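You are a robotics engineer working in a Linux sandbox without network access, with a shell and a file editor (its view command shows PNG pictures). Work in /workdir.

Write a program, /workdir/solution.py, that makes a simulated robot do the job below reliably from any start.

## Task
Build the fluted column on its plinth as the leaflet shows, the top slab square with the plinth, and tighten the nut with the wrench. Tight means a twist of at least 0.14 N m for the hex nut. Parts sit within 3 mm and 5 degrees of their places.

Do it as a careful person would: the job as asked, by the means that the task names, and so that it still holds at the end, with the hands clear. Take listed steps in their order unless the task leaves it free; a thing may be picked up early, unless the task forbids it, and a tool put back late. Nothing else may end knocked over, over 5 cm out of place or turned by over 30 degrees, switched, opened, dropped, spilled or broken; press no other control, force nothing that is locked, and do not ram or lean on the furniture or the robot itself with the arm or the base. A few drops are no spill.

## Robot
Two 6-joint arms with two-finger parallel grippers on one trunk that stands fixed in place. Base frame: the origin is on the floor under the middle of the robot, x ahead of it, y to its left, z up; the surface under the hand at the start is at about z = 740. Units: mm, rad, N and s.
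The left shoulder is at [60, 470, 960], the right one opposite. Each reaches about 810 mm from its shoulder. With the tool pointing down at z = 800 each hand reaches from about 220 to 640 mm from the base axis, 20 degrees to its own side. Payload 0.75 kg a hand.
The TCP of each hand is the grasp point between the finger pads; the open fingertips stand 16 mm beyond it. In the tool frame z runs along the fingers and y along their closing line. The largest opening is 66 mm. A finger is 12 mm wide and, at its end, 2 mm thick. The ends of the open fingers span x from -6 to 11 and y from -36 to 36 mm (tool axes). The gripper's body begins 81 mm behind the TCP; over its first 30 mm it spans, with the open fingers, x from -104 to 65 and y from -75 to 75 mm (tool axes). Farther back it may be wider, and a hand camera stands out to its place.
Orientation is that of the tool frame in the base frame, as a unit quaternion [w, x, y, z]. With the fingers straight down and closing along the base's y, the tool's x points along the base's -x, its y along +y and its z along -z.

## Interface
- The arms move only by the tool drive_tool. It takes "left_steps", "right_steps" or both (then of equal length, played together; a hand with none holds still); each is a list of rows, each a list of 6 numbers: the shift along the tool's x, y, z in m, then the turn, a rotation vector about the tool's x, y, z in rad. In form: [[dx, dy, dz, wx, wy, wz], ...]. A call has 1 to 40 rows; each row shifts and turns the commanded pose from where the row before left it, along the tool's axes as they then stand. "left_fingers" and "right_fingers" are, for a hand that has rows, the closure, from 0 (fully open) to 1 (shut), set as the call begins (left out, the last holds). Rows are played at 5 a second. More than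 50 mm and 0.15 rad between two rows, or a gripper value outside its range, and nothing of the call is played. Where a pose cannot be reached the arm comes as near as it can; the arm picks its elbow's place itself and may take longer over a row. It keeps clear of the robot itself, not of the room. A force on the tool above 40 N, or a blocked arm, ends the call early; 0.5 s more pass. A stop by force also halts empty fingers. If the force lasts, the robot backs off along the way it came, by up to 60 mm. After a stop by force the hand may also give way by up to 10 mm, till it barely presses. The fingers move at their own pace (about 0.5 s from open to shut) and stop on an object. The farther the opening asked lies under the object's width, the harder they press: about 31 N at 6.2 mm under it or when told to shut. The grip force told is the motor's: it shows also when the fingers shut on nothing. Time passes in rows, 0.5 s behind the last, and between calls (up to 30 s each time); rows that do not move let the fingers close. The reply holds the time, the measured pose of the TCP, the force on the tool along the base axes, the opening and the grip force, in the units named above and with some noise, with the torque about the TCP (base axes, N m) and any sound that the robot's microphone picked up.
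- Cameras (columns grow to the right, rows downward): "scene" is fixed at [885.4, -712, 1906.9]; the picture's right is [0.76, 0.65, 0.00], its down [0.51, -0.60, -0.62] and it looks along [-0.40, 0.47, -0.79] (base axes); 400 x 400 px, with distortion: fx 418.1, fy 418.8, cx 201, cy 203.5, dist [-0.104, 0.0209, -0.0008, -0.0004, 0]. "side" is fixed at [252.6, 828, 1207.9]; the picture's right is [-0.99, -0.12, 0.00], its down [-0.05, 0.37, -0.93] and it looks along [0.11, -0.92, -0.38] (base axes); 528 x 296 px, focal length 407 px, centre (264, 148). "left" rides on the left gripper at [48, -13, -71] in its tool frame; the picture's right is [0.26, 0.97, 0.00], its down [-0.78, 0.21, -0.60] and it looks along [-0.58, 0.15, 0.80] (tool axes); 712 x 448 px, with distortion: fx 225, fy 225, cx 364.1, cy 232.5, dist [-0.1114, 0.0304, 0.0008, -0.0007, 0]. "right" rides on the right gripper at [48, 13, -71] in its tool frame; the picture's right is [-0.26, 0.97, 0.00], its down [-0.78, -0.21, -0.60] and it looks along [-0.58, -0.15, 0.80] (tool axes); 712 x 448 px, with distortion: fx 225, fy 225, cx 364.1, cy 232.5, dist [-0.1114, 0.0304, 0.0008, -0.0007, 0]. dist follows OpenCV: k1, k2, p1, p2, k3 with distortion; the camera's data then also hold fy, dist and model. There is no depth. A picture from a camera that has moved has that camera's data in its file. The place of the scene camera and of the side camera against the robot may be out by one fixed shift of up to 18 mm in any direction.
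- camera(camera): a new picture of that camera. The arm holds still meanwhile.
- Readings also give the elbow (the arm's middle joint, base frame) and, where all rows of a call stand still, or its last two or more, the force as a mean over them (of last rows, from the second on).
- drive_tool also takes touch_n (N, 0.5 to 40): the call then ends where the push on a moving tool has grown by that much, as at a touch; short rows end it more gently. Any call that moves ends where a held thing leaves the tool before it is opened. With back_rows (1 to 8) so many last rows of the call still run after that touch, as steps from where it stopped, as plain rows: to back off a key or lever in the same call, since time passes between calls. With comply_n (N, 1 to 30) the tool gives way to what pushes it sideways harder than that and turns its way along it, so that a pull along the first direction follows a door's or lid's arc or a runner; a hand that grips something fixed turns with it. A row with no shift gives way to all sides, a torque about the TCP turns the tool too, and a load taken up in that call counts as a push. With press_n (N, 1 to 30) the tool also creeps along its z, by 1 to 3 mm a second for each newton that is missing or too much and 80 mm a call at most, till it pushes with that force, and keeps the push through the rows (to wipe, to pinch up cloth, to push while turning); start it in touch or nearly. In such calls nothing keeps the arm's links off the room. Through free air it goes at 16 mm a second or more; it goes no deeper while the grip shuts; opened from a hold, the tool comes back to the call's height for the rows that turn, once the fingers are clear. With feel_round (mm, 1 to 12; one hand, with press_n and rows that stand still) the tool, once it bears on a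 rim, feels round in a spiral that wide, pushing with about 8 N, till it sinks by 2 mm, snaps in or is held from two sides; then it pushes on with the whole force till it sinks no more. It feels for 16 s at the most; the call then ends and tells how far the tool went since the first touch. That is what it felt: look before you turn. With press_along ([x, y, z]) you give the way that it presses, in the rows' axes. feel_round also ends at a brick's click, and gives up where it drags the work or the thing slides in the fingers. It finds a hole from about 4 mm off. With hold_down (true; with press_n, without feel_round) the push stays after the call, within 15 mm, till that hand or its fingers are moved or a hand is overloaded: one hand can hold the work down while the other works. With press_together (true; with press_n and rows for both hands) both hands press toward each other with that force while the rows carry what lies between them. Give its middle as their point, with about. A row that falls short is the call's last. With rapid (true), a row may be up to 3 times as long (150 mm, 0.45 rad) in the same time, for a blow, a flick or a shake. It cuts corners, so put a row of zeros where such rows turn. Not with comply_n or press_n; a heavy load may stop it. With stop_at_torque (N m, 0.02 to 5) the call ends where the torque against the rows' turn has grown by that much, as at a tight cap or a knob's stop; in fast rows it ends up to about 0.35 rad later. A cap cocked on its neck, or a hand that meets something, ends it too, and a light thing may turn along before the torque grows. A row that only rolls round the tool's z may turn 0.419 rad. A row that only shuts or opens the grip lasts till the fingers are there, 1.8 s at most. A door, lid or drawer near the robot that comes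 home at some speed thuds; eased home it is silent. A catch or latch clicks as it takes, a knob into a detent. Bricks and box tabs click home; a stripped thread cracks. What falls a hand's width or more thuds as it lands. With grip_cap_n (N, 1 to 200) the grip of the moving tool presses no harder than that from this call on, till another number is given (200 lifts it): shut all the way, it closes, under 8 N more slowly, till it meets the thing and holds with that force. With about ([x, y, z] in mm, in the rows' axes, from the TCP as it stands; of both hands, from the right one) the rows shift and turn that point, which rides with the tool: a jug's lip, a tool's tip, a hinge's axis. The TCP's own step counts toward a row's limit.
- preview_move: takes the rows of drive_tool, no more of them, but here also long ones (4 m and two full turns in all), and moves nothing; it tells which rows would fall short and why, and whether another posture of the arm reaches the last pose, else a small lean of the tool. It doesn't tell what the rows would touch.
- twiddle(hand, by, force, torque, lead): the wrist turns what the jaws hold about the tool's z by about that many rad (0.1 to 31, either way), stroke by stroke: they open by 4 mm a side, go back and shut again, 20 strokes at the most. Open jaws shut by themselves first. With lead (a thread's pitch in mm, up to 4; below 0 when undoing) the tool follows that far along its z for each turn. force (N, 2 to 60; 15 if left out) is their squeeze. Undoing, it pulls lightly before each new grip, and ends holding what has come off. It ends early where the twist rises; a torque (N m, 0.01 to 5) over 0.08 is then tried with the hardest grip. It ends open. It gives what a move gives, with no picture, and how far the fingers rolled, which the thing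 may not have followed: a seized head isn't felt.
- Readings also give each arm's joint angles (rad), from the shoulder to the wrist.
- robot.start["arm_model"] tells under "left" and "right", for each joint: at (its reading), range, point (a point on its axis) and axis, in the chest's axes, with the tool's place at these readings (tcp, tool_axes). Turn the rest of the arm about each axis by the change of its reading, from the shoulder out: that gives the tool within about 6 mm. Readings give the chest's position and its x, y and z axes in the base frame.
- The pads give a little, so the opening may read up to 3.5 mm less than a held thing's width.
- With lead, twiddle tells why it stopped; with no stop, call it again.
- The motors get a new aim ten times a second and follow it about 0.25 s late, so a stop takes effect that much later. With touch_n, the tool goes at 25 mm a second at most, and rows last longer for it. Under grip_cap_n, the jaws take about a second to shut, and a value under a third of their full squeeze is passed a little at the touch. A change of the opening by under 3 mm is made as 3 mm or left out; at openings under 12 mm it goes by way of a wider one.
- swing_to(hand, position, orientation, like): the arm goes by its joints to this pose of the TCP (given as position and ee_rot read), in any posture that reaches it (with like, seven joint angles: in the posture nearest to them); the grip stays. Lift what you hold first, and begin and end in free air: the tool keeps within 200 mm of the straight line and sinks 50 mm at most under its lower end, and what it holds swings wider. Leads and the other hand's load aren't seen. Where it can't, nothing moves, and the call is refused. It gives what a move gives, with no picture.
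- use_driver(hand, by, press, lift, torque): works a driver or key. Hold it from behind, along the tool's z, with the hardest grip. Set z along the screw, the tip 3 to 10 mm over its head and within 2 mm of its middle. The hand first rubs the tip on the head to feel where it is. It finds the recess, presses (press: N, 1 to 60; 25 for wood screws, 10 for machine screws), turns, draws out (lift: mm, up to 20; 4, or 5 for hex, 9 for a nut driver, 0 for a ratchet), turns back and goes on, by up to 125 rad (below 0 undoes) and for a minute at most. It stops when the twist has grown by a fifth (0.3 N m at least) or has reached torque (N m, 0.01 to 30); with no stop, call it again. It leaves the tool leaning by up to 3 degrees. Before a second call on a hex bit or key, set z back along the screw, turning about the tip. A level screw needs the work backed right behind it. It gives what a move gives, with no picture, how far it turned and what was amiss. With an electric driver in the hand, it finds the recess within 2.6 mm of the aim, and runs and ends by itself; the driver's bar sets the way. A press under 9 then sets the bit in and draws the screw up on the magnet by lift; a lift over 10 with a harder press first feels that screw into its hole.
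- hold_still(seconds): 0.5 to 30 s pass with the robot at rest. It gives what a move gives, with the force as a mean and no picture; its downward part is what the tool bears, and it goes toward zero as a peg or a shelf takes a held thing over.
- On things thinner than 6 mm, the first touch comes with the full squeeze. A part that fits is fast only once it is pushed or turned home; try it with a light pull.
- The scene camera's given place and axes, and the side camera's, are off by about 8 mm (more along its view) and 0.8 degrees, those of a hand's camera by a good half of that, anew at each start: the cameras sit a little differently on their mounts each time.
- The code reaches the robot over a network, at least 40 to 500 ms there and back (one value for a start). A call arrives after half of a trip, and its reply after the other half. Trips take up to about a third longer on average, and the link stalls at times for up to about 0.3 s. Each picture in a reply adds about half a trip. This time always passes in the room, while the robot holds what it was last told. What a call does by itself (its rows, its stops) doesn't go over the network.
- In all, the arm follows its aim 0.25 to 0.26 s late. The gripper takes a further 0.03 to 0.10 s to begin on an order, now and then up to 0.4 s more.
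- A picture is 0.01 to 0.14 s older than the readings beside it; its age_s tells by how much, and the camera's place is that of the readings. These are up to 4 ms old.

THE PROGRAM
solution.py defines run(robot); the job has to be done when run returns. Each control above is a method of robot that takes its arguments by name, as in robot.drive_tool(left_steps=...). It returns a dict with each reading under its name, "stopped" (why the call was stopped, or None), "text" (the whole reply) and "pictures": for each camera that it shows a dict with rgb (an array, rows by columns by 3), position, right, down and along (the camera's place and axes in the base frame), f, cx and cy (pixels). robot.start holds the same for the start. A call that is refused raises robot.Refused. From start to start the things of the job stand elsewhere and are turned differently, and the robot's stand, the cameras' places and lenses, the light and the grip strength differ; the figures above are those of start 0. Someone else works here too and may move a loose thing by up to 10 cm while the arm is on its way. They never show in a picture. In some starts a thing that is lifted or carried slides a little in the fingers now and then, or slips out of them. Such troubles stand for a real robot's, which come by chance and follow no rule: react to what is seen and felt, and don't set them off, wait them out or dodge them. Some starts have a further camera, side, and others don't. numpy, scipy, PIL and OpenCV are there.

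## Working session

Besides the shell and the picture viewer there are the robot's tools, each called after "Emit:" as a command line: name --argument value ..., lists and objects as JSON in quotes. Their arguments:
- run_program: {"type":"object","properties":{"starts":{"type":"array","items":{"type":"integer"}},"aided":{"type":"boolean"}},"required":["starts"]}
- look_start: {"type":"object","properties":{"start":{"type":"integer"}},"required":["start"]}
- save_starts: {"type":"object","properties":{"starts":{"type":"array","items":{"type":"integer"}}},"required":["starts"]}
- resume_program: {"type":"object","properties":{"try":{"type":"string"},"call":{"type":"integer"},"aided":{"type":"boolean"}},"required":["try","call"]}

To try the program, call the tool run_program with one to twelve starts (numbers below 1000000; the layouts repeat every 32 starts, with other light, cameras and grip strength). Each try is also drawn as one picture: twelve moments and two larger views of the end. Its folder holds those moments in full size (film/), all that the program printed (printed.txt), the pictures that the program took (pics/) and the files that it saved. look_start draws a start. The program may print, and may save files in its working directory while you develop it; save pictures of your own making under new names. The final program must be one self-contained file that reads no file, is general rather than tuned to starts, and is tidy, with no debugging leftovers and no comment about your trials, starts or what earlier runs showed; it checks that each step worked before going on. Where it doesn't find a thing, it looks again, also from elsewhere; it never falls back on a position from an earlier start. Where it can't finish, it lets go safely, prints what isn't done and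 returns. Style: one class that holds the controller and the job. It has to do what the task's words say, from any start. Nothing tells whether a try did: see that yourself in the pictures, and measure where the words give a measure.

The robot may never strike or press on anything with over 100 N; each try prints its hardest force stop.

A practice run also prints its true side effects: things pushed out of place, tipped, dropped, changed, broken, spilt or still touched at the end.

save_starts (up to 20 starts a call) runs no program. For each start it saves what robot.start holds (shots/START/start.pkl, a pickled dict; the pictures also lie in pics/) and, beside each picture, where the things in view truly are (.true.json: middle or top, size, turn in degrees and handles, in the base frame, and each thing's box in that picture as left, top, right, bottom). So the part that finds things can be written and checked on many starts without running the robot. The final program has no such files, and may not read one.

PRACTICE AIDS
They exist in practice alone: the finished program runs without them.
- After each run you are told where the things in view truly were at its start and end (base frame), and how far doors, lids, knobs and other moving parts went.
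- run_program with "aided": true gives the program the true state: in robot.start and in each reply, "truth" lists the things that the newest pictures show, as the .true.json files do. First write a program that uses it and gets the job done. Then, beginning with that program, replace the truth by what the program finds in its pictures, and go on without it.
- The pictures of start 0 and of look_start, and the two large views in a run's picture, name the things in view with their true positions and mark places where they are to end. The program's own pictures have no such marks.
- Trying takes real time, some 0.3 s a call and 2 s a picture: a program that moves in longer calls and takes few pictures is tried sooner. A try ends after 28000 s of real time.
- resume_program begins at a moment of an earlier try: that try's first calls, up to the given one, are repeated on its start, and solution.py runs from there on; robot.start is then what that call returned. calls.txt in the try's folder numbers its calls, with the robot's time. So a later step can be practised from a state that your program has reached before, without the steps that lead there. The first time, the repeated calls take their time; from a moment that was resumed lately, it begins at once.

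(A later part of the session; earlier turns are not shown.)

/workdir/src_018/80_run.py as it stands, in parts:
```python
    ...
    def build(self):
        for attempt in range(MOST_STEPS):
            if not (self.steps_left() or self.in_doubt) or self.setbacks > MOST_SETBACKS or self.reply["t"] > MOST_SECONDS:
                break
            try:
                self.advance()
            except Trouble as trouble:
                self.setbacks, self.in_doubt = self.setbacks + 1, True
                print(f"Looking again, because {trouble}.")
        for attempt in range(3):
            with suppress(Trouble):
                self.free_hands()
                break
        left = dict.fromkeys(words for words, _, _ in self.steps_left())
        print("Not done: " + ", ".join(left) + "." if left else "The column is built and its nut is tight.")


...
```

Emit:
run_program --starts '[193,196,205,206,210,214,215,217,218,219,222,223]' --aided true

```text
start 193: the program ran to its end; ended at 1379 s after 793 calls; force stops 0; side effects: none; picture: runs/018_start193/film.png
truly, at the start (base frame, mm): fluted stave middle [395.0, 399.0, 821.0], turned -37.0 degrees; fluted stave middle [306.0, 589.0, 821.0], turned -93.0 degrees; fluted stave middle [271.0, 489.0, 821.0], turned -152.0 degrees; fluted stave middle [656.0, 388.0, 821.0], turned -16.0 degrees; fluted stave middle [536.0, 362.0, 821.0], turned -101.0 degrees; fluted stave middle [470.0, 341.0, 821.0], turned -105.0 degrees; fluted stave middle [237.0, 201.0, 821.0], turned -14.0 degrees; fluted stave middle [272.0, 423.0, 821.0], turned 60.0 degrees; base ring middle [332.0, -4.0, 750.0], turned 112.0 degrees; thin neck ring middle [331.0, -181.0, 745.0], turned 73.0 degrees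; flared ring middle [557.0, 42.0, 748.0], turned 64.0 degrees; square top slab middle [511.0, -167.0, 747.0], turned 7.0 degrees; steel strap middle [335.0, 294.0, 759.0], turned -91.0 degrees; hex nut middle [346.0, 194.0, 753.0], turned -90.0 degrees; column plinth middle [465.0, 240.0, 845.0], turned -90.0 degrees; spanner middle [285.0, 290.0, 759.0], turned -90.0 degrees
truly, at the end (base frame, mm): fluted stave middle [465.0, 204.0, 849.0], turned -91.0 degrees; fluted stave middle [441.0, 266.0, 849.0], turned 134.0 degrees; fluted stave middle [491.0, 265.0, 849.0], turned 43.0 degrees; fluted stave middle [490.0, 214.0, 849.0], turned -46.0 degrees; fluted stave middle [440.0, 216.0, 849.0], turned -136.0 degrees; fluted stave middle [501.0, 240.0, 849.0], turned -3.0 degrees; fluted stave middle [466.0, 275.0, 849.0], turned 89.0 degrees; fluted stave middle [430.0, 241.0, 849.0], turned 179.0 degrees; base ring middle [466.0, 240.0, 774.0], turned 174.0 degrees; thin neck ring middle [466.0, 240.0, 898.0], turned 23.0 degrees; flared ring middle [466.0, 240.0, 911.0], turned 45.0 degrees; square top slab middle [466.0, 240.0, 926.0], turned -4.0 degrees; steel strap middle [466.0, 240.0, 935.0], turned -95.0 degrees; spanner middle [286.0, 290.0, 759.0], turned -90.0 degrees; column plinth middle [465.0, 240.0, 845.0], turned -91.0 degrees
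END calls 793 t 1379 cpu 75 rss 335 left []

start 196: the program ran to its end; ended at 1775 s after 1059 calls; force stops 0; side effects: column stave1 on the floor; picture: runs/018_start196/film.png
truly, at the start (base frame, mm): fluted stave middle [526.0, 84.0, 821.0], turned -7.0 degrees; fluted stave middle [418.0, 340.0, 821.0], turned -4.0 degrees; fluted stave middle [425.0, 5.0, 826.0], turned 29.0 degrees; fluted stave middle [637.0, 103.0, 821.0], turned -154.0 degrees; fluted stave middle [336.0, 15.0, 821.0], turned 95.0 degrees; fluted stave middle [635.0, 52.0, 821.0], turned 2.0 degrees; fluted stave middle [547.0, 349.0, 821.0], turned 123.0 degrees; fluted stave middle [366.0, 127.0, 821.0], turned 49.0 degrees; base ring middle [414.0, -229.0, 750.0], turned -102.0 degrees; thin neck ring middle [351.0, -346.0, 748.0], turned 88.0 degrees; flared ring middle [632.0, -233.0, 748.0], turned 63.0 degrees; square top slab middle [624.0, -417.0, 747.0], turned 89.0 degrees; steel strap middle [364.0, -306.0, 742.0], turned 139.0 degrees; spanner middle [385.0, -10.0, 759.0], turned -90.0 degrees; column plinth middle [565.0, -60.0, 845.0], turned -90.0 degrees
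truly, at the end (base frame, mm): fluted stave middle [565.0, -95.0, 849.0], turned -90.0 degrees; fluted stave middle [16.0, 422.0, 6.0], turned -130.0 degrees; fluted stave middle [590.0, -84.0, 849.0], turned -45.0 degrees; fluted stave middle [540.0, -85.0, 849.0], turned -135.0 degrees; fluted stave middle [536.0, -37.0, 849.0], turned 142.0 degrees; fluted stave middle [559.0, -23.0, 849.0], turned 98.0 degrees; fluted stave middle [589.0, -32.0, 849.0], turned 48.0 degrees; fluted stave middle [600.0, -57.0, 849.0], turned 2.0 degrees; base ring middle [564.0, -59.0, 774.0], turned -154.0 degrees; thin neck ring middle [351.0, -346.0, 748.0], turned 88.0 degrees; flared ring middle [632.0, -233.0, 748.0], turned 63.0 degrees; square top slab middle [624.0, -417.0, 747.0], turned 89.0 degrees; steel strap middle [364.0, -306.0, 742.0], turned 139.0 degrees; hex nut middle [427.0, -94.0, 748.0], turned -94.0 degrees
END calls 1059 t 1775 cpu 186 rss 372 left ['fit the stave', 'fit the neck ring']

start 205: the program ran to its end; ended at 2061 s after 1160 calls; force stops 0; side effects: none; picture: runs/018_start205/film.png
truly, at the start (base frame, mm): fluted stave middle [645.0, 225.0, 821.0], turned -12.0 degrees; fluted stave middle [455.0, 154.0, 821.0], turned -54.0 degrees; fluted stave middle [268.0, 354.0, 821.0], turned 12.0 degrees; fluted stave middle [589.0, 89.0, 821.0], turned 133.0 degrees; fluted stave middle [263.0, 293.0, 821.0], turned 91.0 degrees; fluted stave middle [599.0, 140.0, 821.0], turned -82.0 degrees; fluted stave middle [582.0, 21.0, 821.0], turned -17.0 degrees; fluted stave middle [501.0, 157.0, 821.0], turned 147.0 degrees; base ring middle [332.0, -173.0, 750.0], turned 19.0 degrees; thin neck ring middle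 [338.0, -399.0, 745.0], turned -77.0 degrees; flared ring middle [481.0, -161.0, 748.0], turned -176.0 degrees; square top slab middle [510.0, -393.0, 747.0], turned -79.0 degrees; steel strap middle [350.0, 147.0, 756.0], turned -99.0 degrees; hex nut middle [331.0, 16.0, 748.0], turned -81.0 degrees; spanner middle [285.0, 90.0, 759.0], turned -90.0 degrees; column plinth middle [465.0, 40.0, 845.0], turned -90.0 degrees
truly, at the end (base frame, mm): fluted stave middle [489.0, 15.0, 849.0], turned -46.0 degrees; fluted stave middle [439.0, 15.0, 849.0], turned -136.0 degrees; fluted stave middle [430.0, 41.0, 849.0], turned 179.0 degrees; fluted stave middle [440.0, 67.0, 849.0], turned 133.0 degrees; fluted stave middle [490.0, 65.0, 849.0], turned 44.0 degrees; fluted stave middle [464.0, 5.0, 849.0], turned -91.0 degrees; fluted stave middle [500.0, 39.0, 849.0], turned -1.0 degrees; fluted stave middle [466.0, 76.0, 849.0], turned 89.0 degrees; base ring middle [465.0, 40.0, 774.0], turned -51.0 degrees; thin neck ring middle [465.0, 41.0, 898.0], turned -127.0 degrees; flared ring middle [464.0, 41.0, 911.0], turned -111.0 degrees; square top slab middle [464.0, 41.0, 926.0], turned -89.0 degrees; steel strap middle [464.0, 41.0, 935.0], turned -90.0 degrees; hex nut middle [465.0, 40.0, 941.0], turned -101.0 degrees
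END calls 1160 t 2061 cpu 138 rss 463 left []

start 206: the program ran to its end; ended at 1435 s after 763 calls; force stops 0; side effects: none; picture: runs/018_start206/film.png
truly, at the start (base frame, mm): fluted stave middle [545.0, 402.0, 821.0], turned 145.0 degrees; fluted stave middle [253.0, 339.0, 821.0], turned -75.0 degrees; fluted stave middle [598.0, 151.0, 821.0], turned 6.0 degrees; fluted stave middle [404.0, 421.0, 821.0], turned -33.0 degrees; fluted stave middle [240.0, 216.0, 821.0], turned -30.0 degrees; fluted stave middle [600.0, 271.0, 821.0], turned -41.0 degrees; fluted stave middle [231.0, -11.0, 821.0], turned -144.0 degrees; fluted stave middle [312.0, 419.0, 821.0], turned -47.0 degrees; base ring middle [318.0, -132.0, 750.0], turned -71.0 degrees; thin neck ring middle [370.0, -331.0, 745.0], turned 161.0 degrees; flared ring middle [489.0, -135.0, 748.0], turned 46.0 degrees; square top slab middle [538.0, -342.0, 747.0], turned -74.0 degrees; steel strap middle [573.0, -20.0, 742.0], turned -108.0 degrees; hex nut middle [327.0, 85.0, 748.0], turned -107.0 degrees; spanner middle [285.0, 90.0, 759.0], turned -90.0 degrees; column plinth middle [465.0, 40.0, 845.0], turned -90.0 degrees
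truly, at the end (base frame, mm): fluted stave middle [491.0, 65.0, 849.0], turned 44.0 degrees; fluted stave middle [466.0, 75.0, 849.0], turned 89.0 degrees; fluted stave middle [501.0, 39.0, 849.0], turned -1.0 degrees; fluted stave middle [440.0, 15.0, 849.0], turned -136.0 degrees; fluted stave middle [490.0, 15.0, 849.0], turned -46.0 degrees; fluted stave middle [465.0, 5.0, 849.0], turned -91.0 degrees; fluted stave middle [441.0, 65.0, 849.0], turned 134.0 degrees; fluted stave middle [430.0, 40.0, 849.0], turned 179.0 degrees; base ring middle [465.0, 40.0, 774.0], turned -149.0 degrees; thin neck ring middle [466.0, 40.0, 898.0], turned 116.0 degrees; flared ring middle [466.0, 40.0, 911.0], turned 118.0 degrees; square top slab middle [466.0, 40.0, 926.0], turned -90.0 degrees; steel strap middle [466.0, 41.0, 935.0], turned -90.0 degrees
END calls 763 t 1435 cpu 74 rss 342 left []

start 210: the program ran to its end; ended at 2203 s after 1237 calls; force stops 0; side effects: none; picture: runs/018_start210/film.png
truly, at the start (base frame, mm): fluted stave middle [297.0, 380.0, 821.0], turned -152.0 degrees; fluted stave middle [638.0, 178.0, 821.0], turned 112.0 degrees; fluted stave middle [609.0, 386.0, 821.0], turned -27.0 degrees; fluted stave middle [721.0, 191.0, 821.0], turned 104.0 degrees; fluted stave middle [561.0, 35.0, 821.0], turned 50.0 degrees; fluted stave middle [535.0, 361.0, 821.0], turned -114.0 degrees; fluted stave middle [254.0, 251.0, 821.0], turned -147.0 degrees; fluted stave middle [412.0, 379.0, 821.0], turned -93.0 degrees; base ring middle [301.0, -126.0, 750.0], turned -98.0 degrees; thin neck ring middle [307.0, -296.0, 745.0], turned -15.0 degrees; flared ring middle [504.0, -138.0, 748.0], turned -177.0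 degrees; square top slab middle [525.0, -301.0, 747.0], turned -159.0 degrees; steel strap middle [413.0, -87.0, 742.0], turned 3.0 degrees; hex nut middle [335.0, 93.0, 748.0], turned -92.0 degrees; spanner middle [285.0, 90.0, 759.0], turned -90.0 degrees; column plinth middle [465.0, 40.0, 845.0], turned -90.0 degrees
truly, at the end (base frame, mm): fluted stave middle [465.0, 75.0, 849.0], turned 90.0 degrees; fluted stave middle [500.0, 39.0, 849.0], turned -2.0 degrees; fluted stave middle [464.0, 4.0, 849.0], turned -90.0 degrees; fluted stave middle [489.0, 14.0, 849.0], turned -46.0 degrees; fluted stave middle [490.0, 64.0, 849.0], turned 44.0 degrees; fluted stave middle [439.0, 15.0, 849.0], turned -135.0 degrees; fluted stave middle [440.0, 65.0, 849.0], turned 135.0 degrees; fluted stave middle [429.0, 40.0, 849.0], turned 180.0 degrees; base ring middle [465.0, 39.0, 774.0], turned -170.0 degrees; thin neck ring middle [465.0, 39.0, 898.0], turned -68.0 degrees; flared ring middle [465.0, 39.0, 911.0], turned -119.0 degrees; square top slab middle [464.0, 40.0, 926.0], turned -177.0 degrees; steel strap middle [465.0, 39.0, 935.0], turned 91.0 degrees; hex nut middle [464.0, 40.0, 942.0], turned 105.0 degrees; column plinth middle [464.0, 40.0, 845.0], turned -90.0 degrees; column leaflet middle [737.0, -144.0, 873.0], turned -89.0 degrees
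END calls 1237 t 2203 cpu 152 rss 375 left ['run the nut down', 'tighten the nut']

start 214: the program ran to its end; ended at 1716 s after 1061 calls; force stops 0; side effects: none; picture: runs/018_start214/film.png
truly, at the start (base frame, mm): fluted stave middle [595.0, 362.0, 821.0], turned -36.0 degrees; fluted stave middle [397.0, 152.0, 826.0], turned -7.0 degrees; fluted stave middle [760.0, 226.0, 821.0], turned 161.0 degrees; fluted stave middle [517.0, 420.0, 821.0], turned -76.0 degrees; fluted stave middle [321.0, 203.0, 821.0], turned 93.0 degrees; fluted stave middle [498.0, 162.0, 821.0], turned 73.0 degrees; fluted stave middle [394.0, 91.0, 826.0], turned -60.0 degrees; fluted stave middle [676.0, 41.0, 821.0], turned 36.0 degrees; base ring middle [367.0, -118.0, 750.0], turned 160.0 degrees; thin neck ring middle [437.0, -306.0, 745.0], turned 118.0 degrees; flared ring middle [545.0, -137.0, 748.0], turned 75.0 degrees; square top slab middle [599.0, -304.0, 747.0], turned -179.0 degrees; steel strap middle [617.0, 146.0, 742.0], turned -164.0 degrees; hex nut middle [373.0, -3.0, 752.0], turned -93.0 degrees; spanner middle [335.0, 90.0, 759.0], turned -90.0 degrees; column plinth middle [515.0, 40.0, 845.0], turned -90.0 degrees
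truly, at the end (base frame, mm): fluted stave middle [514.0, 5.0, 849.0], turned -91.0 degrees; fluted stave middle [540.0, 65.0, 849.0], turned 44.0 degrees; fluted stave middle [490.0, 66.0, 849.0], turned 134.0 degrees; fluted stave middle [479.0, 40.0, 849.0], turned 180.0 degrees; fluted stave middle [515.0, 75.0, 849.0], turned 89.0 degrees; fluted stave middle [489.0, 15.0, 849.0], turned -136.0 degrees; fluted stave middle [539.0, 14.0, 849.0], turned -46.0 degrees; fluted stave middle [550.0, 39.0, 849.0], turned -1.0 degrees; base ring middle [515.0, 40.0, 774.0], turned -126.0 degrees; thin neck ring middle [515.0, 41.0, 898.0], turned -121.0 degrees; flared ring middle [515.0, 41.0, 911.0], turned -173.0 degrees; square top slab middle [514.0, 41.0, 926.0], turned -91.0 degrees; steel strap middle [514.0, 39.0, 935.0], turned 91.0 degrees
END calls 1061 t 1716 cpu 87 rss 389 left []

start 215: the program ran to its end; ended at 1729 s after 1023 calls; force stops 0; side effects: none; picture: runs/018_start215/film.png
truly, at the start (base frame, mm): fluted stave middle [418.0, 171.0, 821.0], turned 101.0 degrees; fluted stave middle [651.0, 257.0, 821.0], turned -156.0 degrees; fluted stave middle [336.0, 391.0, 821.0], turned 121.0 degrees; fluted stave middle [291.0, 265.0, 821.0], turned -114.0 degrees; fluted stave middle [357.0, 189.0, 821.0], turned 134.0 degrees; fluted stave middle [279.0, 351.0, 821.0], turned -131.0 degrees; fluted stave middle [626.0, 107.0, 821.0], turned 154.0 degrees; fluted stave middle [397.0, 427.0, 821.0], turned -149.0 degrees; base ring middle [350.0, -143.0, 750.0], turned 122.0 degrees; thin neck ring middle [328.0, -347.0, 745.0], turned -158.0 degrees; flared ring middle [570.0, -114.0, 748.0], turned 35.0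 degrees; square top slab middle [562.0, -336.0, 747.0], turned 106.0 degrees; steel strap middle [530.0, 151.0, 742.0], turned 155.0 degrees; hex nut middle [322.0, -6.0, 748.0], turned -94.0 degrees; column plinth middle [465.0, 40.0, 845.0], turned -90.0 degrees; spanner middle [303.0, 105.0, 759.0], turned -90.0 degrees
truly, at the end (base frame, mm): fluted stave middle [500.0, 40.0, 849.0], turned -1.0 degrees; fluted stave middle [464.0, 5.0, 849.0], turned -91.0 degrees; fluted stave middle [429.0, 41.0, 849.0], turned 179.0 degrees; fluted stave middle [440.0, 66.0, 849.0], turned 135.0 degrees; fluted stave middle [490.0, 65.0, 849.0], turned 44.0 degrees; fluted stave middle [465.0, 76.0, 849.0], turned 89.0 degrees; fluted stave middle [489.0, 15.0, 849.0], turned -46.0 degrees; fluted stave middle [439.0, 16.0, 849.0], turned -136.0 degrees; base ring middle [465.0, 40.0, 774.0], turned 168.0 degrees; thin neck ring middle [465.0, 41.0, 898.0], turned 178.0 degrees; flared ring middle [465.0, 41.0, 911.0], turned 101.0 degrees; square top slab middle [464.0, 41.0, 926.0], turned 91.0 degrees; steel strap middle [465.0, 41.0, 935.0], turned 92.0 degrees; hex nut middle [465.0, 40.0, 941.0], turned -121.0 degrees
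END calls 1023 t 1729 cpu 100 rss 377 left []

start 217: the program ran to its end; ended at 1844 s after 938 calls; force stops 0; side effects: none; picture: runs/018_start217/film.png
truly, at the start (base frame, mm): fluted stave middle [296.0, 303.0, 821.0], turned 37.0 degrees; fluted stave middle [463.0, 375.0, 821.0], turned -96.0 degrees; fluted stave middle [398.0, 396.0, 821.0], turned 111.0 degrees; fluted stave middle [491.0, 172.0, 821.0], turned -78.0 degrees; fluted stave middle [236.0, 125.0, 821.0], turned -46.0 degrees; fluted stave middle [616.0, 176.0, 821.0], turned -147.0 degrees; fluted stave middle [398.0, 158.0, 821.0], turned -93.0 degrees; fluted stave middle [295.0, 423.0, 821.0], turned 51.0 degrees; base ring middle [279.0, -122.0, 750.0], turned 116.0 degrees; thin neck ring middle [303.0, -295.0, 745.0], turned -35.0 degrees; flared ring middle [445.0, -128.0, 748.0], turned 175.0 degrees; square top slab middle [558.0, -358.0, 747.0], turned 25.0 degrees; steel strap middle [582.0, 86.0, 742.0], turned -61.0 degrees; hex nut middle [323.0, 17.0, 748.0], turned -96.0 degrees; spanner middle [285.0, 90.0, 759.0], turned -90.0 degrees; column plinth middle [465.0, 40.0, 845.0], turned -90.0 degrees
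truly, at the end (base frame, mm): fluted stave middle [491.0, 64.0, 849.0], turned 44.0 degrees; fluted stave middle [466.0, 75.0, 849.0], turned 89.0 degrees; fluted stave middle [500.0, 39.0, 849.0], turned -1.0 degrees; fluted stave middle [440.0, 15.0, 849.0], turned -136.0 degrees; fluted stave middle [490.0, 14.0, 849.0], turned -46.0 degrees; fluted stave middle [465.0, 4.0, 849.0], turned -91.0 degrees; fluted stave middle [441.0, 66.0, 849.0], turned 133.0 degrees; fluted stave middle [430.0, 41.0, 849.0], turned 179.0 degrees; base ring middle [465.0, 40.0, 774.0], turned 26.0 degrees; thin neck ring middle [465.0, 39.0, 898.0], turned -108.0 degrees; flared ring middle [466.0, 40.0, 911.0], turned -113.0 degrees; square top slab middle [464.0, 39.0, 926.0], turned 90.0 degrees; steel strap middle [464.0, 39.0, 935.0], turned -88.0 degrees
END calls 938 t 1843 cpu 86 rss 356 left []

start 218: the program ran to its end; ended at 1201 s after 700 calls; force stops 0; side effects: none; picture: runs/018_start218/film.png
truly, at the start (base frame, mm): fluted stave middle [585.0, 183.0, 821.0], turned -99.0 degrees; fluted stave middle [360.0, 448.0, 821.0], turned 160.0 degrees; fluted stave middle [506.0, 198.0, 821.0], turned -34.0 degrees; fluted stave middle [338.0, 233.0, 821.0], turned 81.0 degrees; fluted stave middle [406.0, 201.0, 821.0], turned -118.0 degrees; fluted stave middle [492.0, 429.0, 821.0], turned 65.0 degrees; fluted stave middle [236.0, 155.0, 821.0], turned -144.0 degrees; fluted stave middle [577.0, 302.0, 821.0], turned 119.0 degrees; base ring middle [288.0, -64.0, 750.0], turned 130.0 degrees; thin neck ring middle [328.0, -337.0, 745.0], turned -9.0 degrees; flared ring middle [490.0, -162.0, 748.0], turned 129.0 degrees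; square top slab middle [495.0, -351.0, 747.0], turned 76.0 degrees; steel strap middle [389.0, -81.0, 742.0], turned 58.0 degrees; hex nut middle [346.0, 58.0, 748.0], turned -85.0 degrees; column plinth middle [465.0, 90.0, 845.0], turned -90.0 degrees; spanner middle [285.0, 140.0, 759.0], turned -90.0 degrees
truly, at the end (base frame, mm): fluted stave middle [490.0, 64.0, 849.0], turned -47.0 degrees; fluted stave middle [490.0, 114.0, 849.0], turned 44.0 degrees; fluted stave middle [464.0, 54.0, 849.0], turned -91.0 degrees; fluted stave middle [441.0, 116.0, 849.0], turned 134.0 degrees; fluted stave middle [429.0, 90.0, 849.0], turned 179.0 degrees; fluted stave middle [500.0, 89.0, 849.0], turned 0.0 degrees; fluted stave middle [440.0, 65.0, 849.0], turned -136.0 degrees; fluted stave middle [466.0, 125.0, 849.0], turned 89.0 degrees; base ring middle [465.0, 90.0, 774.0], turned -94.0 degrees; thin neck ring middle [465.0, 90.0, 898.0], turned -73.0 degrees; flared ring middle [465.0, 90.0, 911.0], turned -170.0 degrees; square top slab middle [464.0, 89.0, 926.0], turned 90.0 degrees; steel strap middle [464.0, 89.0, 935.0], turned 90.0 degrees; spanner middle [286.0, 141.0, 759.0], turned -90.0 degrees
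END calls 700 t 1201 cpu 68 rss 331 left []

start 219: the program ran to its end; ended at 2202 s after 1210 calls; force stops 0; side effects: none; picture: runs/018_start219/film.png
truly, at the start (base frame, mm): fluted stave middle [419.0, 282.0, 821.0], turned -137.0 degrees; fluted stave middle [297.0, 208.0, 821.0], turned -169.0 degrees; fluted stave middle [483.0, 73.0, 821.0], turned -59.0 degrees; fluted stave middle [502.0, 300.0, 821.0], turned 11.0 degrees; fluted stave middle [343.0, 59.0, 826.0], turned -97.0 degrees; fluted stave middle [537.0, 100.0, 821.0], turned 169.0 degrees; fluted stave middle [482.0, -180.0, 821.0], turned 6.0 degrees; fluted stave middle [634.0, 172.0, 821.0], turned 97.0 degrees; base ring middle [312.0, -209.0, 750.0], turned -72.0 degrees; thin neck ring middle [357.0, -423.0, 745.0], turned -172.0 degrees; flared ring middle [499.0, -327.0, 748.0], turned -5.0 degrees; square top slab middle [608.0, -486.0, 747.0], turned -17.0 degrees; steel strap middle [587.0, 144.0, 742.0], turned 88.0 degrees; hex nut middle [337.0, -93.0, 748.0], turned -81.0 degrees; spanner middle [285.0, -10.0, 759.0], turned -90.0 degrees; column plinth middle [465.0, -60.0, 845.0], turned -90.0 degrees
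truly, at the end (base frame, mm): fluted stave middle [430.0, -60.0, 849.0], turned -180.0 degrees; fluted stave middle [441.0, -86.0, 849.0], turned -133.0 degrees; fluted stave middle [500.0, -59.0, 849.0], turned 2.0 degrees; fluted stave middle [490.0, -35.0, 849.0], turned 45.0 degrees; fluted stave middle [466.0, -95.0, 849.0], turned -88.0 degrees; fluted stave middle [440.0, -34.0, 849.0], turned 135.0 degrees; fluted stave middle [491.0, -84.0, 849.0], turned -42.0 degrees; fluted stave middle [465.0, -24.0, 849.0], turned 90.0 degrees; base ring middle [465.0, -60.0, 774.0], turned 177.0 degrees; thin neck ring middle [465.0, -60.0, 898.0], turned 112.0 degrees; flared ring middle [465.0, -60.0, 911.0], turned 58.0 degrees; square top slab middle [465.0, -60.0, 926.0], turned 12.0 degrees; steel strap middle [465.0, -59.0, 935.0], turned 106.0 degrees; column plinth middle [465.0, -60.0, 845.0], turned -90.0 degrees; column leaflet middle [712.0, -154.0, 873.0], turned -83.0 degrees; spanner middle [284.0, -12.0, 759.0], turned -90.0 degrees
END calls 1210 t 2202 cpu 116 rss 382 left ['tighten the nut']

start 222: the program ran to its end; ended at 2005 s after 1007 calls; force stops 0; side effects: none; picture: runs/018_start222/film.png
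truly, at the start (base frame, mm): fluted stave middle [292.0, 212.0, 821.0], turned -165.0 degrees; fluted stave middle [234.0, 182.0, 821.0], turned 48.0 degrees; fluted stave middle [405.0, 407.0, 821.0], turned 63.0 degrees; fluted stave middle [527.0, 148.0, 821.0], turned -16.0 degrees; fluted stave middle [658.0, 113.0, 821.0], turned 67.0 degrees; fluted stave middle [574.0, 417.0, 821.0], turned 49.0 degrees; fluted stave middle [574.0, 28.0, 821.0], turned 21.0 degrees; fluted stave middle [373.0, -9.0, 821.0], turned -157.0 degrees; base ring middle [393.0, -183.0, 750.0], turned -90.0 degrees; thin neck ring middle [379.0, -331.0, 745.0], turned -52.0 degrees; flared ring middle [536.0, -129.0, 748.0], turned -166.0 degrees; square top slab middle [611.0, -330.0, 747.0], turned 165.0 degrees; steel strap middle [610.0, 222.0, 742.0], turned 37.0 degrees; hex nut middle [333.0, 9.0, 748.0], turned -86.0 degrees; spanner middle [287.0, 89.0, 759.0], turned -90.0 degrees; column plinth middle [465.0, 40.0, 845.0], turned -90.0 degrees
truly, at the end (base frame, mm): fluted stave middle [438.0, 16.0, 849.0], turned -138.0 degrees; fluted stave middle [463.0, 5.0, 849.0], turned -92.0 degrees; fluted stave middle [429.0, 42.0, 849.0], turned 177.0 degrees; fluted stave middle [488.0, 14.0, 849.0], turned -46.0 degrees; fluted stave middle [466.0, 76.0, 849.0], turned 88.0 degrees; fluted stave middle [491.0, 65.0, 849.0], turned 44.0 degrees; fluted stave middle [500.0, 40.0, 849.0], turned -1.0 degrees; fluted stave middle [441.0, 67.0, 849.0], turned 132.0 degrees; base ring middle [465.0, 40.0, 774.0], turned 5.0 degrees; thin neck ring middle [465.0, 40.0, 898.0], turned -98.0 degrees; flared ring middle [465.0, 40.0, 911.0], turned -98.0 degrees; square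 top slab middle [464.0, 41.0, 926.0], turned -179.0 degrees; steel strap middle [464.0, 40.0, 935.0], turned -90.0 degrees
END calls 1007 t 2004 cpu 85 rss 419 left []

start 223: the program ran to its end; ended at 2201 s after 1262 calls; force stops 0; side effects: none; picture: runs/018_start223/film.png
truly, at the start (base frame, mm): fluted stave middle [646.0, 176.0, 821.0], turned -4.0 degrees; fluted stave middle [398.0, 181.0, 821.0], turned -83.0 degrees; fluted stave middle [620.0, 367.0, 821.0], turned -163.0 degrees; fluted stave middle [463.0, 144.0, 746.0], turned -136.0 degrees; fluted stave middle [272.0, 363.0, 821.0], turned 43.0 degrees; fluted stave middle [630.0, 109.0, 821.0], turned 28.0 degrees; fluted stave middle [452.0, 415.0, 821.0], turned 108.0 degrees; fluted stave middle [481.0, 180.0, 821.0], turned -153.0 degrees; base ring middle [302.0, -142.0, 750.0], turned 68.0 degrees; thin neck ring middle [329.0, -344.0, 745.0], turned 6.0 degrees; flared ring middle [561.0, -177.0, 748.0], turned 155.0 degrees; square top slab middle [477.0, -340.0, 747.0], turned -70.0 degrees; steel strap middle [493.0, -81.0, 742.0], turned -18.0 degrees; hex nut middle [338.0, 7.0, 748.0], turned -85.0 degrees; spanner middle [283.0, 94.0, 759.0], turned -89.0 degrees; column plinth middle [465.0, 40.0, 845.0], turned -90.0 degrees
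truly, at the end (base frame, mm): fluted stave middle [783.0, 96.0, 746.0], turned -126.0 degrees; fluted stave middle [489.0, 67.0, 849.0], turned 46.0 degrees; fluted stave middle [464.0, 5.0, 849.0], turned -90.0 degrees; fluted stave middle [438.0, 65.0, 849.0], turned 135.0 degrees; fluted stave middle [429.0, 40.0, 849.0], turned -179.0 degrees; fluted stave middle [500.0, 43.0, 849.0], turned 3.0 degrees; fluted stave middle [464.0, 77.0, 849.0], turned 91.0 degrees; fluted stave middle [439.0, 15.0, 849.0], turned -134.0 degrees; base ring middle [464.0, 41.0, 774.0], turned -2.0 degrees; thin neck ring middle [329.0, -344.0, 745.0], turned 6.0 degrees; flared ring middle [561.0, -177.0, 748.0], turned 155.0 degrees; square top slab middle [477.0, -340.0, 747.0], turned -70.0 degrees; steel strap middle [312.0, -150.0, 742.0], turned 120.0 degrees; column leaflet middle [779.0, -151.0, 873.0], turned -93.0 degrees; column plinth middle [464.0, 40.0, 845.0], turned -90.0 degrees
END calls 1262 t 2201 cpu 295 rss 454 left ['fit the stave', 'fit the neck ring']
```

```bash
cd /workdir; for d in runs/018_start*; do echo $d $(stat -c %y $d/log.txt | cut -c12-19) $(tail -1 $d/log.txt) ; done; for d in runs/017_start*; do echo $d $(stat -c %y $d/log.txt | cut -c12-19) $(tail -1 $d/log.txt|cut -c1-40) ; done; grep -H "Looking\|Could not\|Trace" runs/018_start*/log.txt | sed 's/runs.018_start//; s/.log.txt//; s/Looking again, because//' | cut -c1-150
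```

```text
runs/018_start193 22:22:33 END calls 793 t 1379 cpu 75 rss 335 left []
runs/018_start196 22:16:35 END calls 1059 t 1775 cpu 186 rss 372 left ['fit the stave', 'fit the neck ring']
runs/018_start205 22:48:20 END calls 1160 t 2061 cpu 138 rss 463 left []
runs/018_start206 22:21:13 END calls 763 t 1435 cpu 74 rss 342 left []
runs/018_start210 22:45:50 END calls 1237 t 2203 cpu 152 rss 375 left ['run the nut down', 'tighten the nut']
runs/018_start214 22:43:37 END calls 1061 t 1716 cpu 87 rss 389 left []
runs/018_start215 22:36:46 END calls 1023 t 1729 cpu 100 rss 377 left []
runs/018_start217 22:37:42 END calls 938 t 1843 cpu 86 rss 356 left []
runs/018_start218 22:14:07 END calls 700 t 1201 cpu 68 rss 331 left []
runs/018_start219 22:58:41 END calls 1210 t 2202 cpu 116 rss 382 left ['tighten the nut']
runs/018_start222 22:49:01 END calls 1007 t 2004 cpu 85 rss 419 left []
runs/018_start223 22:32:03 END calls 1262 t 2201 cpu 295 rss 454 left ['fit the stave', 'fit the neck ring']
runs/017_start161 20:43:09 END calls 1201 t 2203 cpu 134 rss 347 le
runs/017_start164 20:23:51 END calls 810 t 1255 cpu 119 rss 370 lef
runs/017_start167 20:23:13 END calls 741 t 1298 cpu 96 rss 336 left
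runs/017_start169 20:38:28 END calls 803 t 1509 cpu 71 rss 335 left
runs/017_start171 20:55:21 END calls 1276 t 2200 cpu 136 rss 444 le
runs/017_start172 20:29:58 END calls 668 t 1152 cpu 61 rss 323 left
runs/017_start176 20:34:05 END calls 838 t 1316 cpu 78 rss 335 left
runs/017_start179 20:47:59 END calls 1088 t 1786 cpu 112 rss 373 le
runs/017_start182 20:55:53 END calls 1294 t 2203 cpu 109 rss 418 le
runs/017_start184 20:30:52 END calls 954 t 1643 cpu 106 rss 343 lef
runs/017_start187 20:49:11 END calls 1394 t 2202 cpu 119 rss 381 le
runs/017_start189 20:44:01 END calls 926 t 1631 cpu 71 rss 346 left
196: the left arm was stopped: stopped in row 5 (left hand): the held thing left the tool; the commanded pose is now the measured one.
196: the stave does not go into its slot.
196: the stave is not where it was expected.
196: the stave is not where it was expected.
196: there is no way to carry the nut.
196: no stave is to be seen.
196: there is no way to carry the nut.
196: the stave is not where it was expected.
196: there is no way to carry the nut.
205: the stave is not between the fingers.
205: the stave is not between the fingers.
205: the stave is not between the fingers.
210: the right arm was stopped: stopped in row 6 (right hand): the held thing left the tool; the commanded pose is now the measured one.
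210: the right arm was stopped: stopped in row 3 (right hand): the held thing left the tool; the commanded pose is now the measured one.
210: the right arm was stopped: stopped in row 3 (right hand): the held thing left the tool; the commanded pose is now the measured one.
210: the stave is not between the fingers.
210: the right arm was stopped: stopped in row 3 (right hand): the held thing left the tool; the commanded pose is now the measured one.
210: the nut is not where it was expected.
215: the stave did not stay where it was put.
215: the right arm was stopped: stopped in row 5 (right hand): the held thing left the tool; the commanded pose is now the measured one.
215: the left arm cannot reach that far.
217: the top slab is not where it was expected.
217: the left arm cannot reach that far.
219: the right arm cannot reach that far.
219: the right arm cannot reach that far.
219: the right arm cannot reach that far.
222:Could not fit the base ring this time.
223: the stave is not between the fingers.
223: the stave is not between the fingers.
223: the left arm was stopped: stopped in row 5 (left hand): the held thing left the tool; the commanded pose is now the measured one.
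223: the left arm was stopped: stopped in row 9 (left hand): the held thing left the tool; the commanded pose is now the measured one.
223: the stave is not between the fingers.
223: the stave is not between the fingers.
223: the stave is not where it was expected.
223: the stave is not where it was expected.
223: the stave is not where it was expected.
223: the stave is not where it was expected.
223: the stave is not where it was expected.
223: the stave is not where it was expected.
```

```bash
cd /workdir && for s in 219 222; do for f in $(ls -tr runs/018_start$s/ck_*.pkl); do n=${f##*ck_}; n=${n%.pkl}; echo -n "$(stat -c %y $f | cut -c12-16)=$(grep -m1 -E "^---- +$n " runs/018_start$s/log.txt | awk '{print $3}') "; done; echo; done; n=$(grep -n "next: \['tighten" runs/018_start219/log.txt | head -1 | cut -d: -f1); tail -n +$((n-6)) runs/018_start219/log.txt | grep -v "still_there\| guide \|free_hand\| gauge " | cut -c1-200 | head -90
```

```text
21:27=0s 21:31=178s 21:32=227s 21:33=268s 21:34=318s 21:35=354s 21:35=395s 21:37=455s 21:38=521s 21:40=619s 21:44=704s 21:45=760s 21:47=814s 21:52=993s 21:56=1086s 22:13=1374s 22:26=1528s 22:45=1853s 22:57=2150s 
21:27=0s 21:32=256s 21:33=316s 21:34=376s 21:35=418s 21:37=486s 21:38=548s 21:39=604s 21:40=645s 21:42=724s 21:45=841s 21:47=911s 21:49=978s 21:52=1034s 21:54=1105s 22:00=1225s 22:40=1842s 
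 704  1332s spot_nut z0.32 behind -1 T[ -1.  -1. 202.] y-44.0 t0
 712  1347s spot_nut z1.09 behind 0 T[ -1.  -1. 202.] y-133.0 t0
   !! call 715 drive_tool stopped in row 9 (right hand): the held thing left the tool; the commanded pose is now the measured one []
 719  1360s spot_nut z0.68 behind 17 T[  1.   0. 202.] y-171.0 t0
   !! call 722 drive_tool stopped in row 4 (right hand): the held thing left the tool; the commanded pose is now the measured one []
 726  1372s spot_nut z0.72 behind 20 T[  0.   1. 202.] y-171.0 t0
----  727  1374s cpu 72  next: ['tighten the nut']
 731  1382s check   spanner score 0.63 n211 moved [ 0.9  0.9 -0.6 -0.1  0.2  0.3]
 733  1385s check   spanner score 0.63 n462 moved [-0.4 -0.3 -2.  -0.8  0.6 -0.1]
 739  1394s take    spanner right w12.5 lean 0 cost 4.9 width 12.2 at [285. -89. 755.]
 747  1410s watch   dist 163 elev 48 az-own -161
 756  1422s on_flats True jaw [-0.5  0.1 -1.1 -0.2  0.2] radial-7 yaw 38 nut T[  0.   1. 202.] y-171.0 t0 slab T[ -1.  -1. 186.] y3.0 t0
 757  1427s twist_felt -0.10 turned 0 w12.2
 759  1427s on_flats True jaw [-0.4  0.3 -0.7 -0.7 -0. ] radial-25 yaw 20 nut T[  0.   1. 202.] y175.0 t0 slab T[ -1.  -1. 186.] y3.0 t0
 760  1431s twist_felt -0.05 turned 16 w12.2
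 762  1431s on_flats True jaw [-0.7 -0.1 -0.7 -0.4  0.3] radial-37 yaw 8 nut T[  0.   1. 202.] y163.0 t0 slab T[ -1.  -1. 186.] y3.0 t0
 764  1436s spot_nut z0.04 behind 6 T[  0.   1. 202.] y163.0 t0
 764  1436s recount turned 28 tight False strap T[  0.   1. 195.] y93.0 t0
 775  1450s on_flats False jaw [-3.2  1.5  6.7 -1.  -3.7] radial+26 yaw 72 nut T[  3.  10. 205.] y144.0 t3 slab T[  2.   8. 189.] y3.0 t3
 779  1457s on_flats False jaw [ 1.3  1.8  7.2 -1.6 -4.6] radial+25 yaw 71 nut T[  3.  12. 206.] y135.0 t4 slab T[  2.  11. 190.] y3.0 t4
 784  1471s on_flats False jaw [-1.9  1.6 10.2 -1.8 -6.5] radial+26 yaw 71 nut T[  4.  10. 206.] y130.0 t3 slab T[  4.   8. 190.] y3.0 t3
 786  1476s spot_nut z-0.06 behind 29 T[  1.   1. 202.] y132.0 t0
 786  1476s recount turned 0 tight False strap T[  1.   1. 195.] y94.0 t0
 800  1493s on_flats True jaw [-1.6  0.1 -1.4 -0.4  0.3] radial-6 yaw 39 nut T[  1.   1. 202.] y130.0 t0 slab T[  1.   0. 186.] y3.0 t0
 801  1498s twist_felt -0.17 turned 0 w12.2
 803  1498s on_flats True jaw [-1.   0.7  2.1 -0.9  0.2] radial-25 yaw 21 nut T[  1.   1. 202.] y116.0 t0 slab T[  1.   0. 186.] y3.0 t0
 804  1502s twist_felt -0.03 turned 16 w12.2
 806  1502s on_flats True jaw [-1.5  0.5  2.6  0.4  0.5] radial-37 yaw 8 nut T[  1.   1. 202.] y104.0 t0 slab T[  0.   0. 186.] y3.0 t0
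 808  1508s spot_nut z0.07 behind 3 T[  1.   1. 202.] y103.0 t0
 808  1508s recount turned 28 tight False strap T[  1.   1. 195.] y94.0 t0
 825  1528s on_flats False jaw [ 1.3  1.7  6.  -0.8 -3.5] radial+27 yaw 72 nut T[  2.  12. 205.] y80.0 t4 slab T[  2.  11. 190.] y3.0 t4
Looking again, because the right arm cannot reach that far.
----  825  1528s cpu 82  next: ['tighten the nut'] (in doubt)
 838  1557s let_go  off [-0.9 -0.2 -0.8  0.   0.   0.4] TRUE [-181.   51.   19.] r188.0 az164 yaw -89.0 tilt 2
 907  1684s take_stock 20 views fitted 15 missing [] | spanne[281, -12, 760]
 911  1694s check   spanner score 0.70 n203 moved [ 0.8  0.2 -0.6 -0.3  0.4 -0.1]
 913  1697s check   spanner score 0.67 n447 moved [-0.1 -0.1 -1.7 -0.9  0.7 -0. ]
 917  1704s take    spanner right w12.5 lean -10 cost 5.3 width 12.2 at [284. -88. 754.]
 925  1719s watch   dist 181 elev 39 az-own -172
 934  1730s on_flats False jaw [-2.9  2.2  3.5 -0.3 -2. ] radial+27 yaw 73 nut T[  1.  12. 205.] y80.0 t3 slab T[  1.  10. 189.] y4.0 t3
 938  1737s on_flats False jaw [-1.3  2.7  5.5 -2.4 -3.1] radial+27 yaw 72 nut T[  2.  13. 205.] y74.0 t4 slab T[  1.  11. 190.] y4.0 t4
 943  1751s on_flats False jaw [-0.6  0.4  6.7 -1.1 -4.5] radial+26 yaw 71 nut T[  4.  13. 206.] y71.0 t4 slab T[  3.  11. 190.] y6.0 t4
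 945  1756s spot_nut z0.18 behind -14 T[  1.   1. 201.] y73.0 t0
 945  1756s recount turned 0 tight False strap T[  1.   1. 195.] y99.0 t0
 956  1769s on_flats False jaw [-2.5  1.   4.9 -1.2 -3.4] radial+13 yaw 58 nut T[  6.   8. 205.] y67.0 t3 slab T[  6.   6. 190.] y6.0 t3
 959  1775s on_flats False jaw [ 0.3  1.5  5.8 -1.  -2.9] radial+12 yaw 57 nut T[  7.   8. 206.] y62.0 t3 slab T[  6.   7. 190.] y8.0 t3
 964  1788s on_flats False jaw [-0.3 -2.4  7.3 -1.  -3.1] radial+11 yaw 57 nut T[  9.   6. 205.] y57.0 t3 slab T[  8.   5. 190.] y11.0 t3
 966  1794s spot_nut z0.12 behind -28 T[  1.   0. 201.] y59.0 t0
 966  1794s recount turned 0 tight False strap T[  1.   1. 195.] y104.0 t0
 980  1810s on_flats False jaw [-0.8 -3.1  3.9 -0.9 -1.4] radial-17 yaw 28 nut T[ 10.   2. 205.] y66.0 t3 slab T[ 10.   2. 189.] y10.0 t3
 984  1818s on_flats True jaw [-0.3  0.1 -0.3 -1.  -0.1] radial-15 yaw 30 nut T[  1.   0. 201.] y64.0 t0 slab T[  0.  -1. 186.] y11.0 t0
 985  1822s twist_felt -0.01 turned 0 w12.2
 987  1822s on_flats True jaw [-0.9  0.1  1.5  0.7 -0.2] radial-33 yaw 12 nut T[  1.   0. 201.] y47.0 t0 slab T[  0.  -1. 186.] y11.0 t0
 988  1826s twist_felt -0.18 turned 15 w12.2
 990  1826s on_flats True jaw [ 0.4 -0.   2.3 -1.  -1.6] radial-50 yaw -4 nut T[  1.   0. 201.] y31.0 t0 slab T[  0.  -1. 186.] y11.0 t0
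 992  1832s spot_nut z-0.04 behind -1 T[  1.   0. 201.] y30.0 t0
 992  1832s recount turned 32 tight False strap T[  1.   0. 195.] y104.0 t0
1009  1853s on_flats False jaw [-0.7 -0.   5.8 -0.7 -3.1] radial+13 yaw 58 nut T[  6.  10. 206.] y48.0 t3 slab T[  5.   8. 190.] y11.0 t3
Looking again, because the right arm cannot reach that far.
---- 1009  1853s cpu 99  next: ['tighten the nut'] (in doubt)
1022  1880s let_go  off [-0.3  0.4 -1.1  0.3 -0.2  0.7] TRUE [-180.   50.   19.] r186.8 az164 yaw -89.0 tilt 2
1090  2000s take_stock 20 views fitted 15 missing [] | spanne[282, -13, 760]
1094  2010s check   spanner score 0.62 n214 moved [ 0.9  0.4 -0.9 -0.3  0.3  0. ]
1096  2012s check   spanner score 0.65 n472 moved [-0.3 -0.1 -1.5 -0.9  0.3 -0. ]
1099  2018s take    spanner right w12.5 lean 0 cost 5.1 width 12.2 at [286. -89. 755.]
1107  2033s watch   dist 180 elev 35 az-own -154
1116  2045s on_flats False jaw [-2.6  2.   5.5 -0.4 -3.3] radial+16 yaw 61 nut T[  6.   9. 205.] y12.0 t3 slab T[  5.   8. 190.] y11.0 t3
1120  2053s on_flats False jaw [-2.   1.4  6.  -2.2 -3.5] radial+16 yaw 61 nut T[  6.  10. 205.] y4.0 t3 slab T[  5.   9. 190.] y11.0 t3
1124  2065s on_flats False jaw [ 2.7  0.3  8.3 -1.6 -2.8] radial+15 yaw 61 nut T[  9.  10. 206.] y2.0 t4 slab T[  8.   9. 191.] y13.0 t4
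1126  2070s spot_nut z0.07 behind -28 T[  1.   1. 201.] y5.0 t0
1126  2070s recount turned 0 tight False strap T[  1.   1. 195.] y106.0 t0
1139  2086s on_flats True jaw [-0.2  0.1 -0.4  0.7 -0.3] radial-12 yaw 33 nut T[  1.   1. 201.] y6.0 t0 slab T[  0.   0. 186.] y13.0 t0
1140  2090s twist_felt -0.20 turned 0 w12.2
1142  2090s on_flats True jaw [-0.3 -0.5 -1.  -1.9  0.7] radial-32 yaw 14 nut T[  1.   1. 201.] y-12.0 t0 slab T[  0.   0. 186.] y12.0 t0
1143  2094s twist_felt -0.14 turned 17 w12.2
1145  2094s on_flats True jaw [ 0.4 -0.4  0.3 -0.5 -1.8] radial-45 yaw 0 nut T[  1.   1. 201.] y-25.0 t0 slab T[  0.   0. 186.] y12.0 t0
1147  2100s spot_nut z0.42 behind 19 T[  1.   1. 201.] y-26.0 t0
1147  2100s recount turned 11 tight False strap T[  1.   1. 195.] y105.0 t0
1158  2113s on_flats True jaw [-1.9 -1.9  3.  -1.5 -1.9] radial-25 yaw 20 nut T[ 11.   2. 204.] y-26.0 t3 slab T[ 10.   1. 189.] y12.0 t3
1159  2118s twist_felt -0.18 turned 11 w12.2
1161  2118s on_flats True jaw [-1.9  0.   2.3 -0.9  1.3] radial-43 yaw 2 nut T[  6.   1. 203.] y-29.0 t2 slab T[  5.   0. 188.] y12.0 t2
1163  2123s spot_nut z0.10 behind 7 T[  0.   0. 201.] y-23.0 t0
1163  2123s recount turned 27 tight False strap T[  0.   1. 195.] y106.0 t0
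1179  2143s on_flats False jaw [ 0.2 -0.9  5.5 -0.7 -2.5] radial+19 yaw 64 nut T[  0.   0. 201.] y-23.0 t0 slab T[  0.   0. 186.] y12.0 t0
1183  2150s on_flats False jaw [ 1.8  1.  11.5 -1.3 -4.9] radial+19 yaw 64 nut T[  0.   0. 201.] y-23.0 t0 slab T[  0.   0. 186.] y12.0 t0
Looking again, because the right arm cannot reach that far.
---- 1183  2150s cpu 115  next: ['tighten the nut'] (in doubt)
1195  2177s let_go  off [ 3.3 -3.4  0.7 -0.4 -0.5  0.6] TRUE [-181.   48.   19.] r187.3 az165 yaw -90.0 tilt 2
OUT OF TIME
END calls 1210 t 2202 cpu 116 rss 382 left ['tighten the nut']
```

```bash
cd /workdir && for s in 193 205 206 214 215 217 218 222; do echo "== $s $(grep 'take *spanner' runs/018_start$s/log.txt | cut -c12-70 | tr '\n' ' ')"; grep "on_flats\|twist_felt\|recount" runs/018_start$s/log.txt | sed -E 's/^ *[0-9]+ +[0-9]+s //; s/on_flats (.).* jaw (\[[^]]*\]) radial([-+0-9]+) yaw ([-0-9]+) nut T\[[^]]*\] y([-0-9]+).0 t([0-9]+) slab T\[[^]]*\] y([-0-9]+).0.*/\1 r\3 j\4 n\5 t\6 s\7;/; s/twist_felt ([-0-9.]+) turned ([-0-9]+).*/<\1>/; s/recount turned ([-0-9]+) tight (.).*/=\1\2|/' | tr '\n' ' ' | cut -c1-900; echo; done
cat > t128.py <<'EOF'
import glob,re,collections
rows=[]
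for f in sorted(glob.glob('runs/01[4-8]_start*/log.txt')):
    L=open(f).read().splitlines();first=True;hand=None;pre=None
    for i,l in enumerate(L):
        if 'take' in l and 'spanner' in l and 'take_stock' not in l: hand=l.split()[4];first=True
        if 'recount' in l: first=True
        if 'on_flats' in l and first:
            first=False;m=re.search(r'on_flats (\w+) jaw \[(.*?)\] radial(\S+).*? t(\d+) slab',l)
            g=[x for x in L[i-4:i] if ' guide ' in x]
            if m: rows.append((int(m[3]),hand,m[1][0],int(m[4]),f[5:8]+'_'+f.split('start')[1][:3],re.search(r'off (\[.*?\])',g[-2])[1].split()[1:3] if len(g)>1 else ''))
for h in 'left','right':
    print(h,' '.join('%+d%s'%(r[0],'.' if r[2]=='T' and r[3]<2 else 'X') for r in sorted(rows,key=lambda r:r[0]) if r[1]==h))
EOF
python3 t128.py
```

```text
== 193  take    spanner left w12.5 lean 10 cost 2.7 width 12.4 at  
F r-11 j-41 n-73 t1 s-1; T r-11 j-41 n-67 t0 s-1; <0.08> T r-28 j-57 n-83 t0 s-1; <0.15> T r-45 j-74 n-100 t0 s-2; <0.15> T r-61 j-91 n-116 t1 s-2; <0.28> T r-77 j-106 n-131 t1 s-2; <0.38> T r-91 j-121 n-145 t1 s-3; <0.44> F r-96 j-126 n-150 t2 s-3; =82F| T r-33 j-63 n-151 t0 s-3; <0.39> F r-37 j-67 n-152 t2 s-3; =84F| T r-34 j-64 n-152 t0 s-4; <0.35> T r-39 j-69 n-153 t1 s-4; =86T| 

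== 205  take    spanner left w12.5 lean -10 cost 4.3 width 12.2 at 
T r-1 j-48 n-18 t0 s-87; <0.01> T r-18 j-65 n-30 t0 s-87; <0.04> T r-31 j-77 n-42 t0 s-87; =27F| T r+32 j-15 n-42 t0 s-87; <0.13> T r+15 j-31 n-56 t0 s-88; <0.16> T r-2 j-48 n-73 t0 s-88; <0.20> T r-18 j-65 n-90 t0 s-88; <0.22> T r-30 j-76 n-101 t0 s-89; =86T| 

== 206  take    spanner left w12.5 lean -10 cost 4.2 width 12.2 at 
T r+13 j-34 n-65 t0 s-88; <0.04> T r-5 j-51 n-77 t0 s-88; <0.08> T r-22 j-69 n-94 t0 s-88; <0.08> T r-32 j-79 n-104 t0 s-89; =42F| T r+31 j-16 n-104 t0 s-89; <0.27> T r+15 j-32 n-117 t0 s-89; <0.30> T r-1 j-48 n-133 t0 s-90; <0.35> T r-15 j-62 n-147 t1 s-90; =86T| 

== 214  take    spanner left w12.5 lean -20 cost 4.6 width 12.2 at 
T r-1 j-44 n165 t0 s-89; <-0.02> T r-18 j-62 n153 t0 s-89; <-0.06> T r-31 j-74 n141 t0 s-89; =27F| T r+32 j-12 n141 t0 s-89; <-0.04> T r+14 j-29 n125 t0 s-90; <0.08> T r-2 j-46 n108 t0 s-90; <0.12> T r-20 j-64 n92 t0 s-91; <0.19> T r-29 j-73 n82 t0 s-91; =86T| 

== 215  take    spanner left w12.5 lean -10 cost 4.7 width 12.2 at 
T r-8 j-54 n-24 t0 s94; <-0.12> T r-26 j-73 n-40 t0 s93; <-0.06> T r-38 j-85 n-52 t0 s93; =28F| T r+24 j-22 n-51 t0 s93; <-0.00> T r+7 j-39 n-65 t0 s93; <0.13> T r-10 j-57 n-82 t0 s93; <0.09> T r-28 j-74 n-99 t0 s93; <0.11> T r-37 j-84 n-109 t0 s92; =87F| T r+25 j-21 n-109 t0 s92; <0.14> T r+18 j-28 n-114 t0 s92; <0.25> T r+11 j-36 n-121 t0 s92; =98T| 

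== 217  take    spanner left w12.5 lean -10 cost 4.2 width 12.3 at 
T r+22 j-25 n-117 t0 s93; <0.03> T r+4 j-43 n-128 t1 s92; <0.06> T r-14 j-61 n-146 t0 s92; <0.02> T r-32 j-79 n-164 t0 s92; <0.01> T r-38 j-85 n-169 t0 s92; =57F| T r+25 j-22 n-169 t0 s92; <0.14> T r+9 j-38 n177 t0 s91; <0.32> T r-7 j-54 n162 t0 s90; =87T| 

== 218  take    spanner left w12.5 lean 0 cost 3.8 width 12.3 at [ 
T r+25 j-19 n-110 t0 s92; <0.14> T r+7 j-36 n-122 t0 s92; <0.18> T r-9 j-53 n-139 t0 s92; <0.22> T r-27 j-70 n-155 t0 s92; <0.16> T r-44 j-87 n-173 t0 s91; <0.20> T r-50 j-93 n-179 t0 s91; =72F| T r+12 j-31 n-178 t0 s91; <0.30> T r-1 j-44 n170 t0 s91; <0.34> T r-9 j-52 n163 t0 s90; =91T| 

== 222  take    spanner left w12.5 lean -10 cost 4.9 width 12.3 at 
T r-15 j-62 n-29 t0 s-177; <0.01> T r-33 j-79 n-46 t0 s-177; <0.03> T r-44 j-91 n-57 t0 s-177; =27F| T r+18 j-29 n-56 t0 s-177; <0.15> T r+2 j-45 n-70 t0 s-178; <0.15> T r-16 j-63 n-87 t0 s-178; <0.23> T r-32 j-79 n-104 t1 s-178; <0.30> T r-43 j-90 n-115 t1 s-179; =86T| 

left -34. -33. -15X -15. -11X -8. -5X -5X -1. -1. +5. +12. +13. +14X +18. +19. +19. +22. +24. +25. +25. +25. +28. +30X +31. +32. +32. +33X +33. +34. +34. +36. +37.
right -25X -17X -12. -7. -6. +13X +13X +16X +19X +26X +27X +27X
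```

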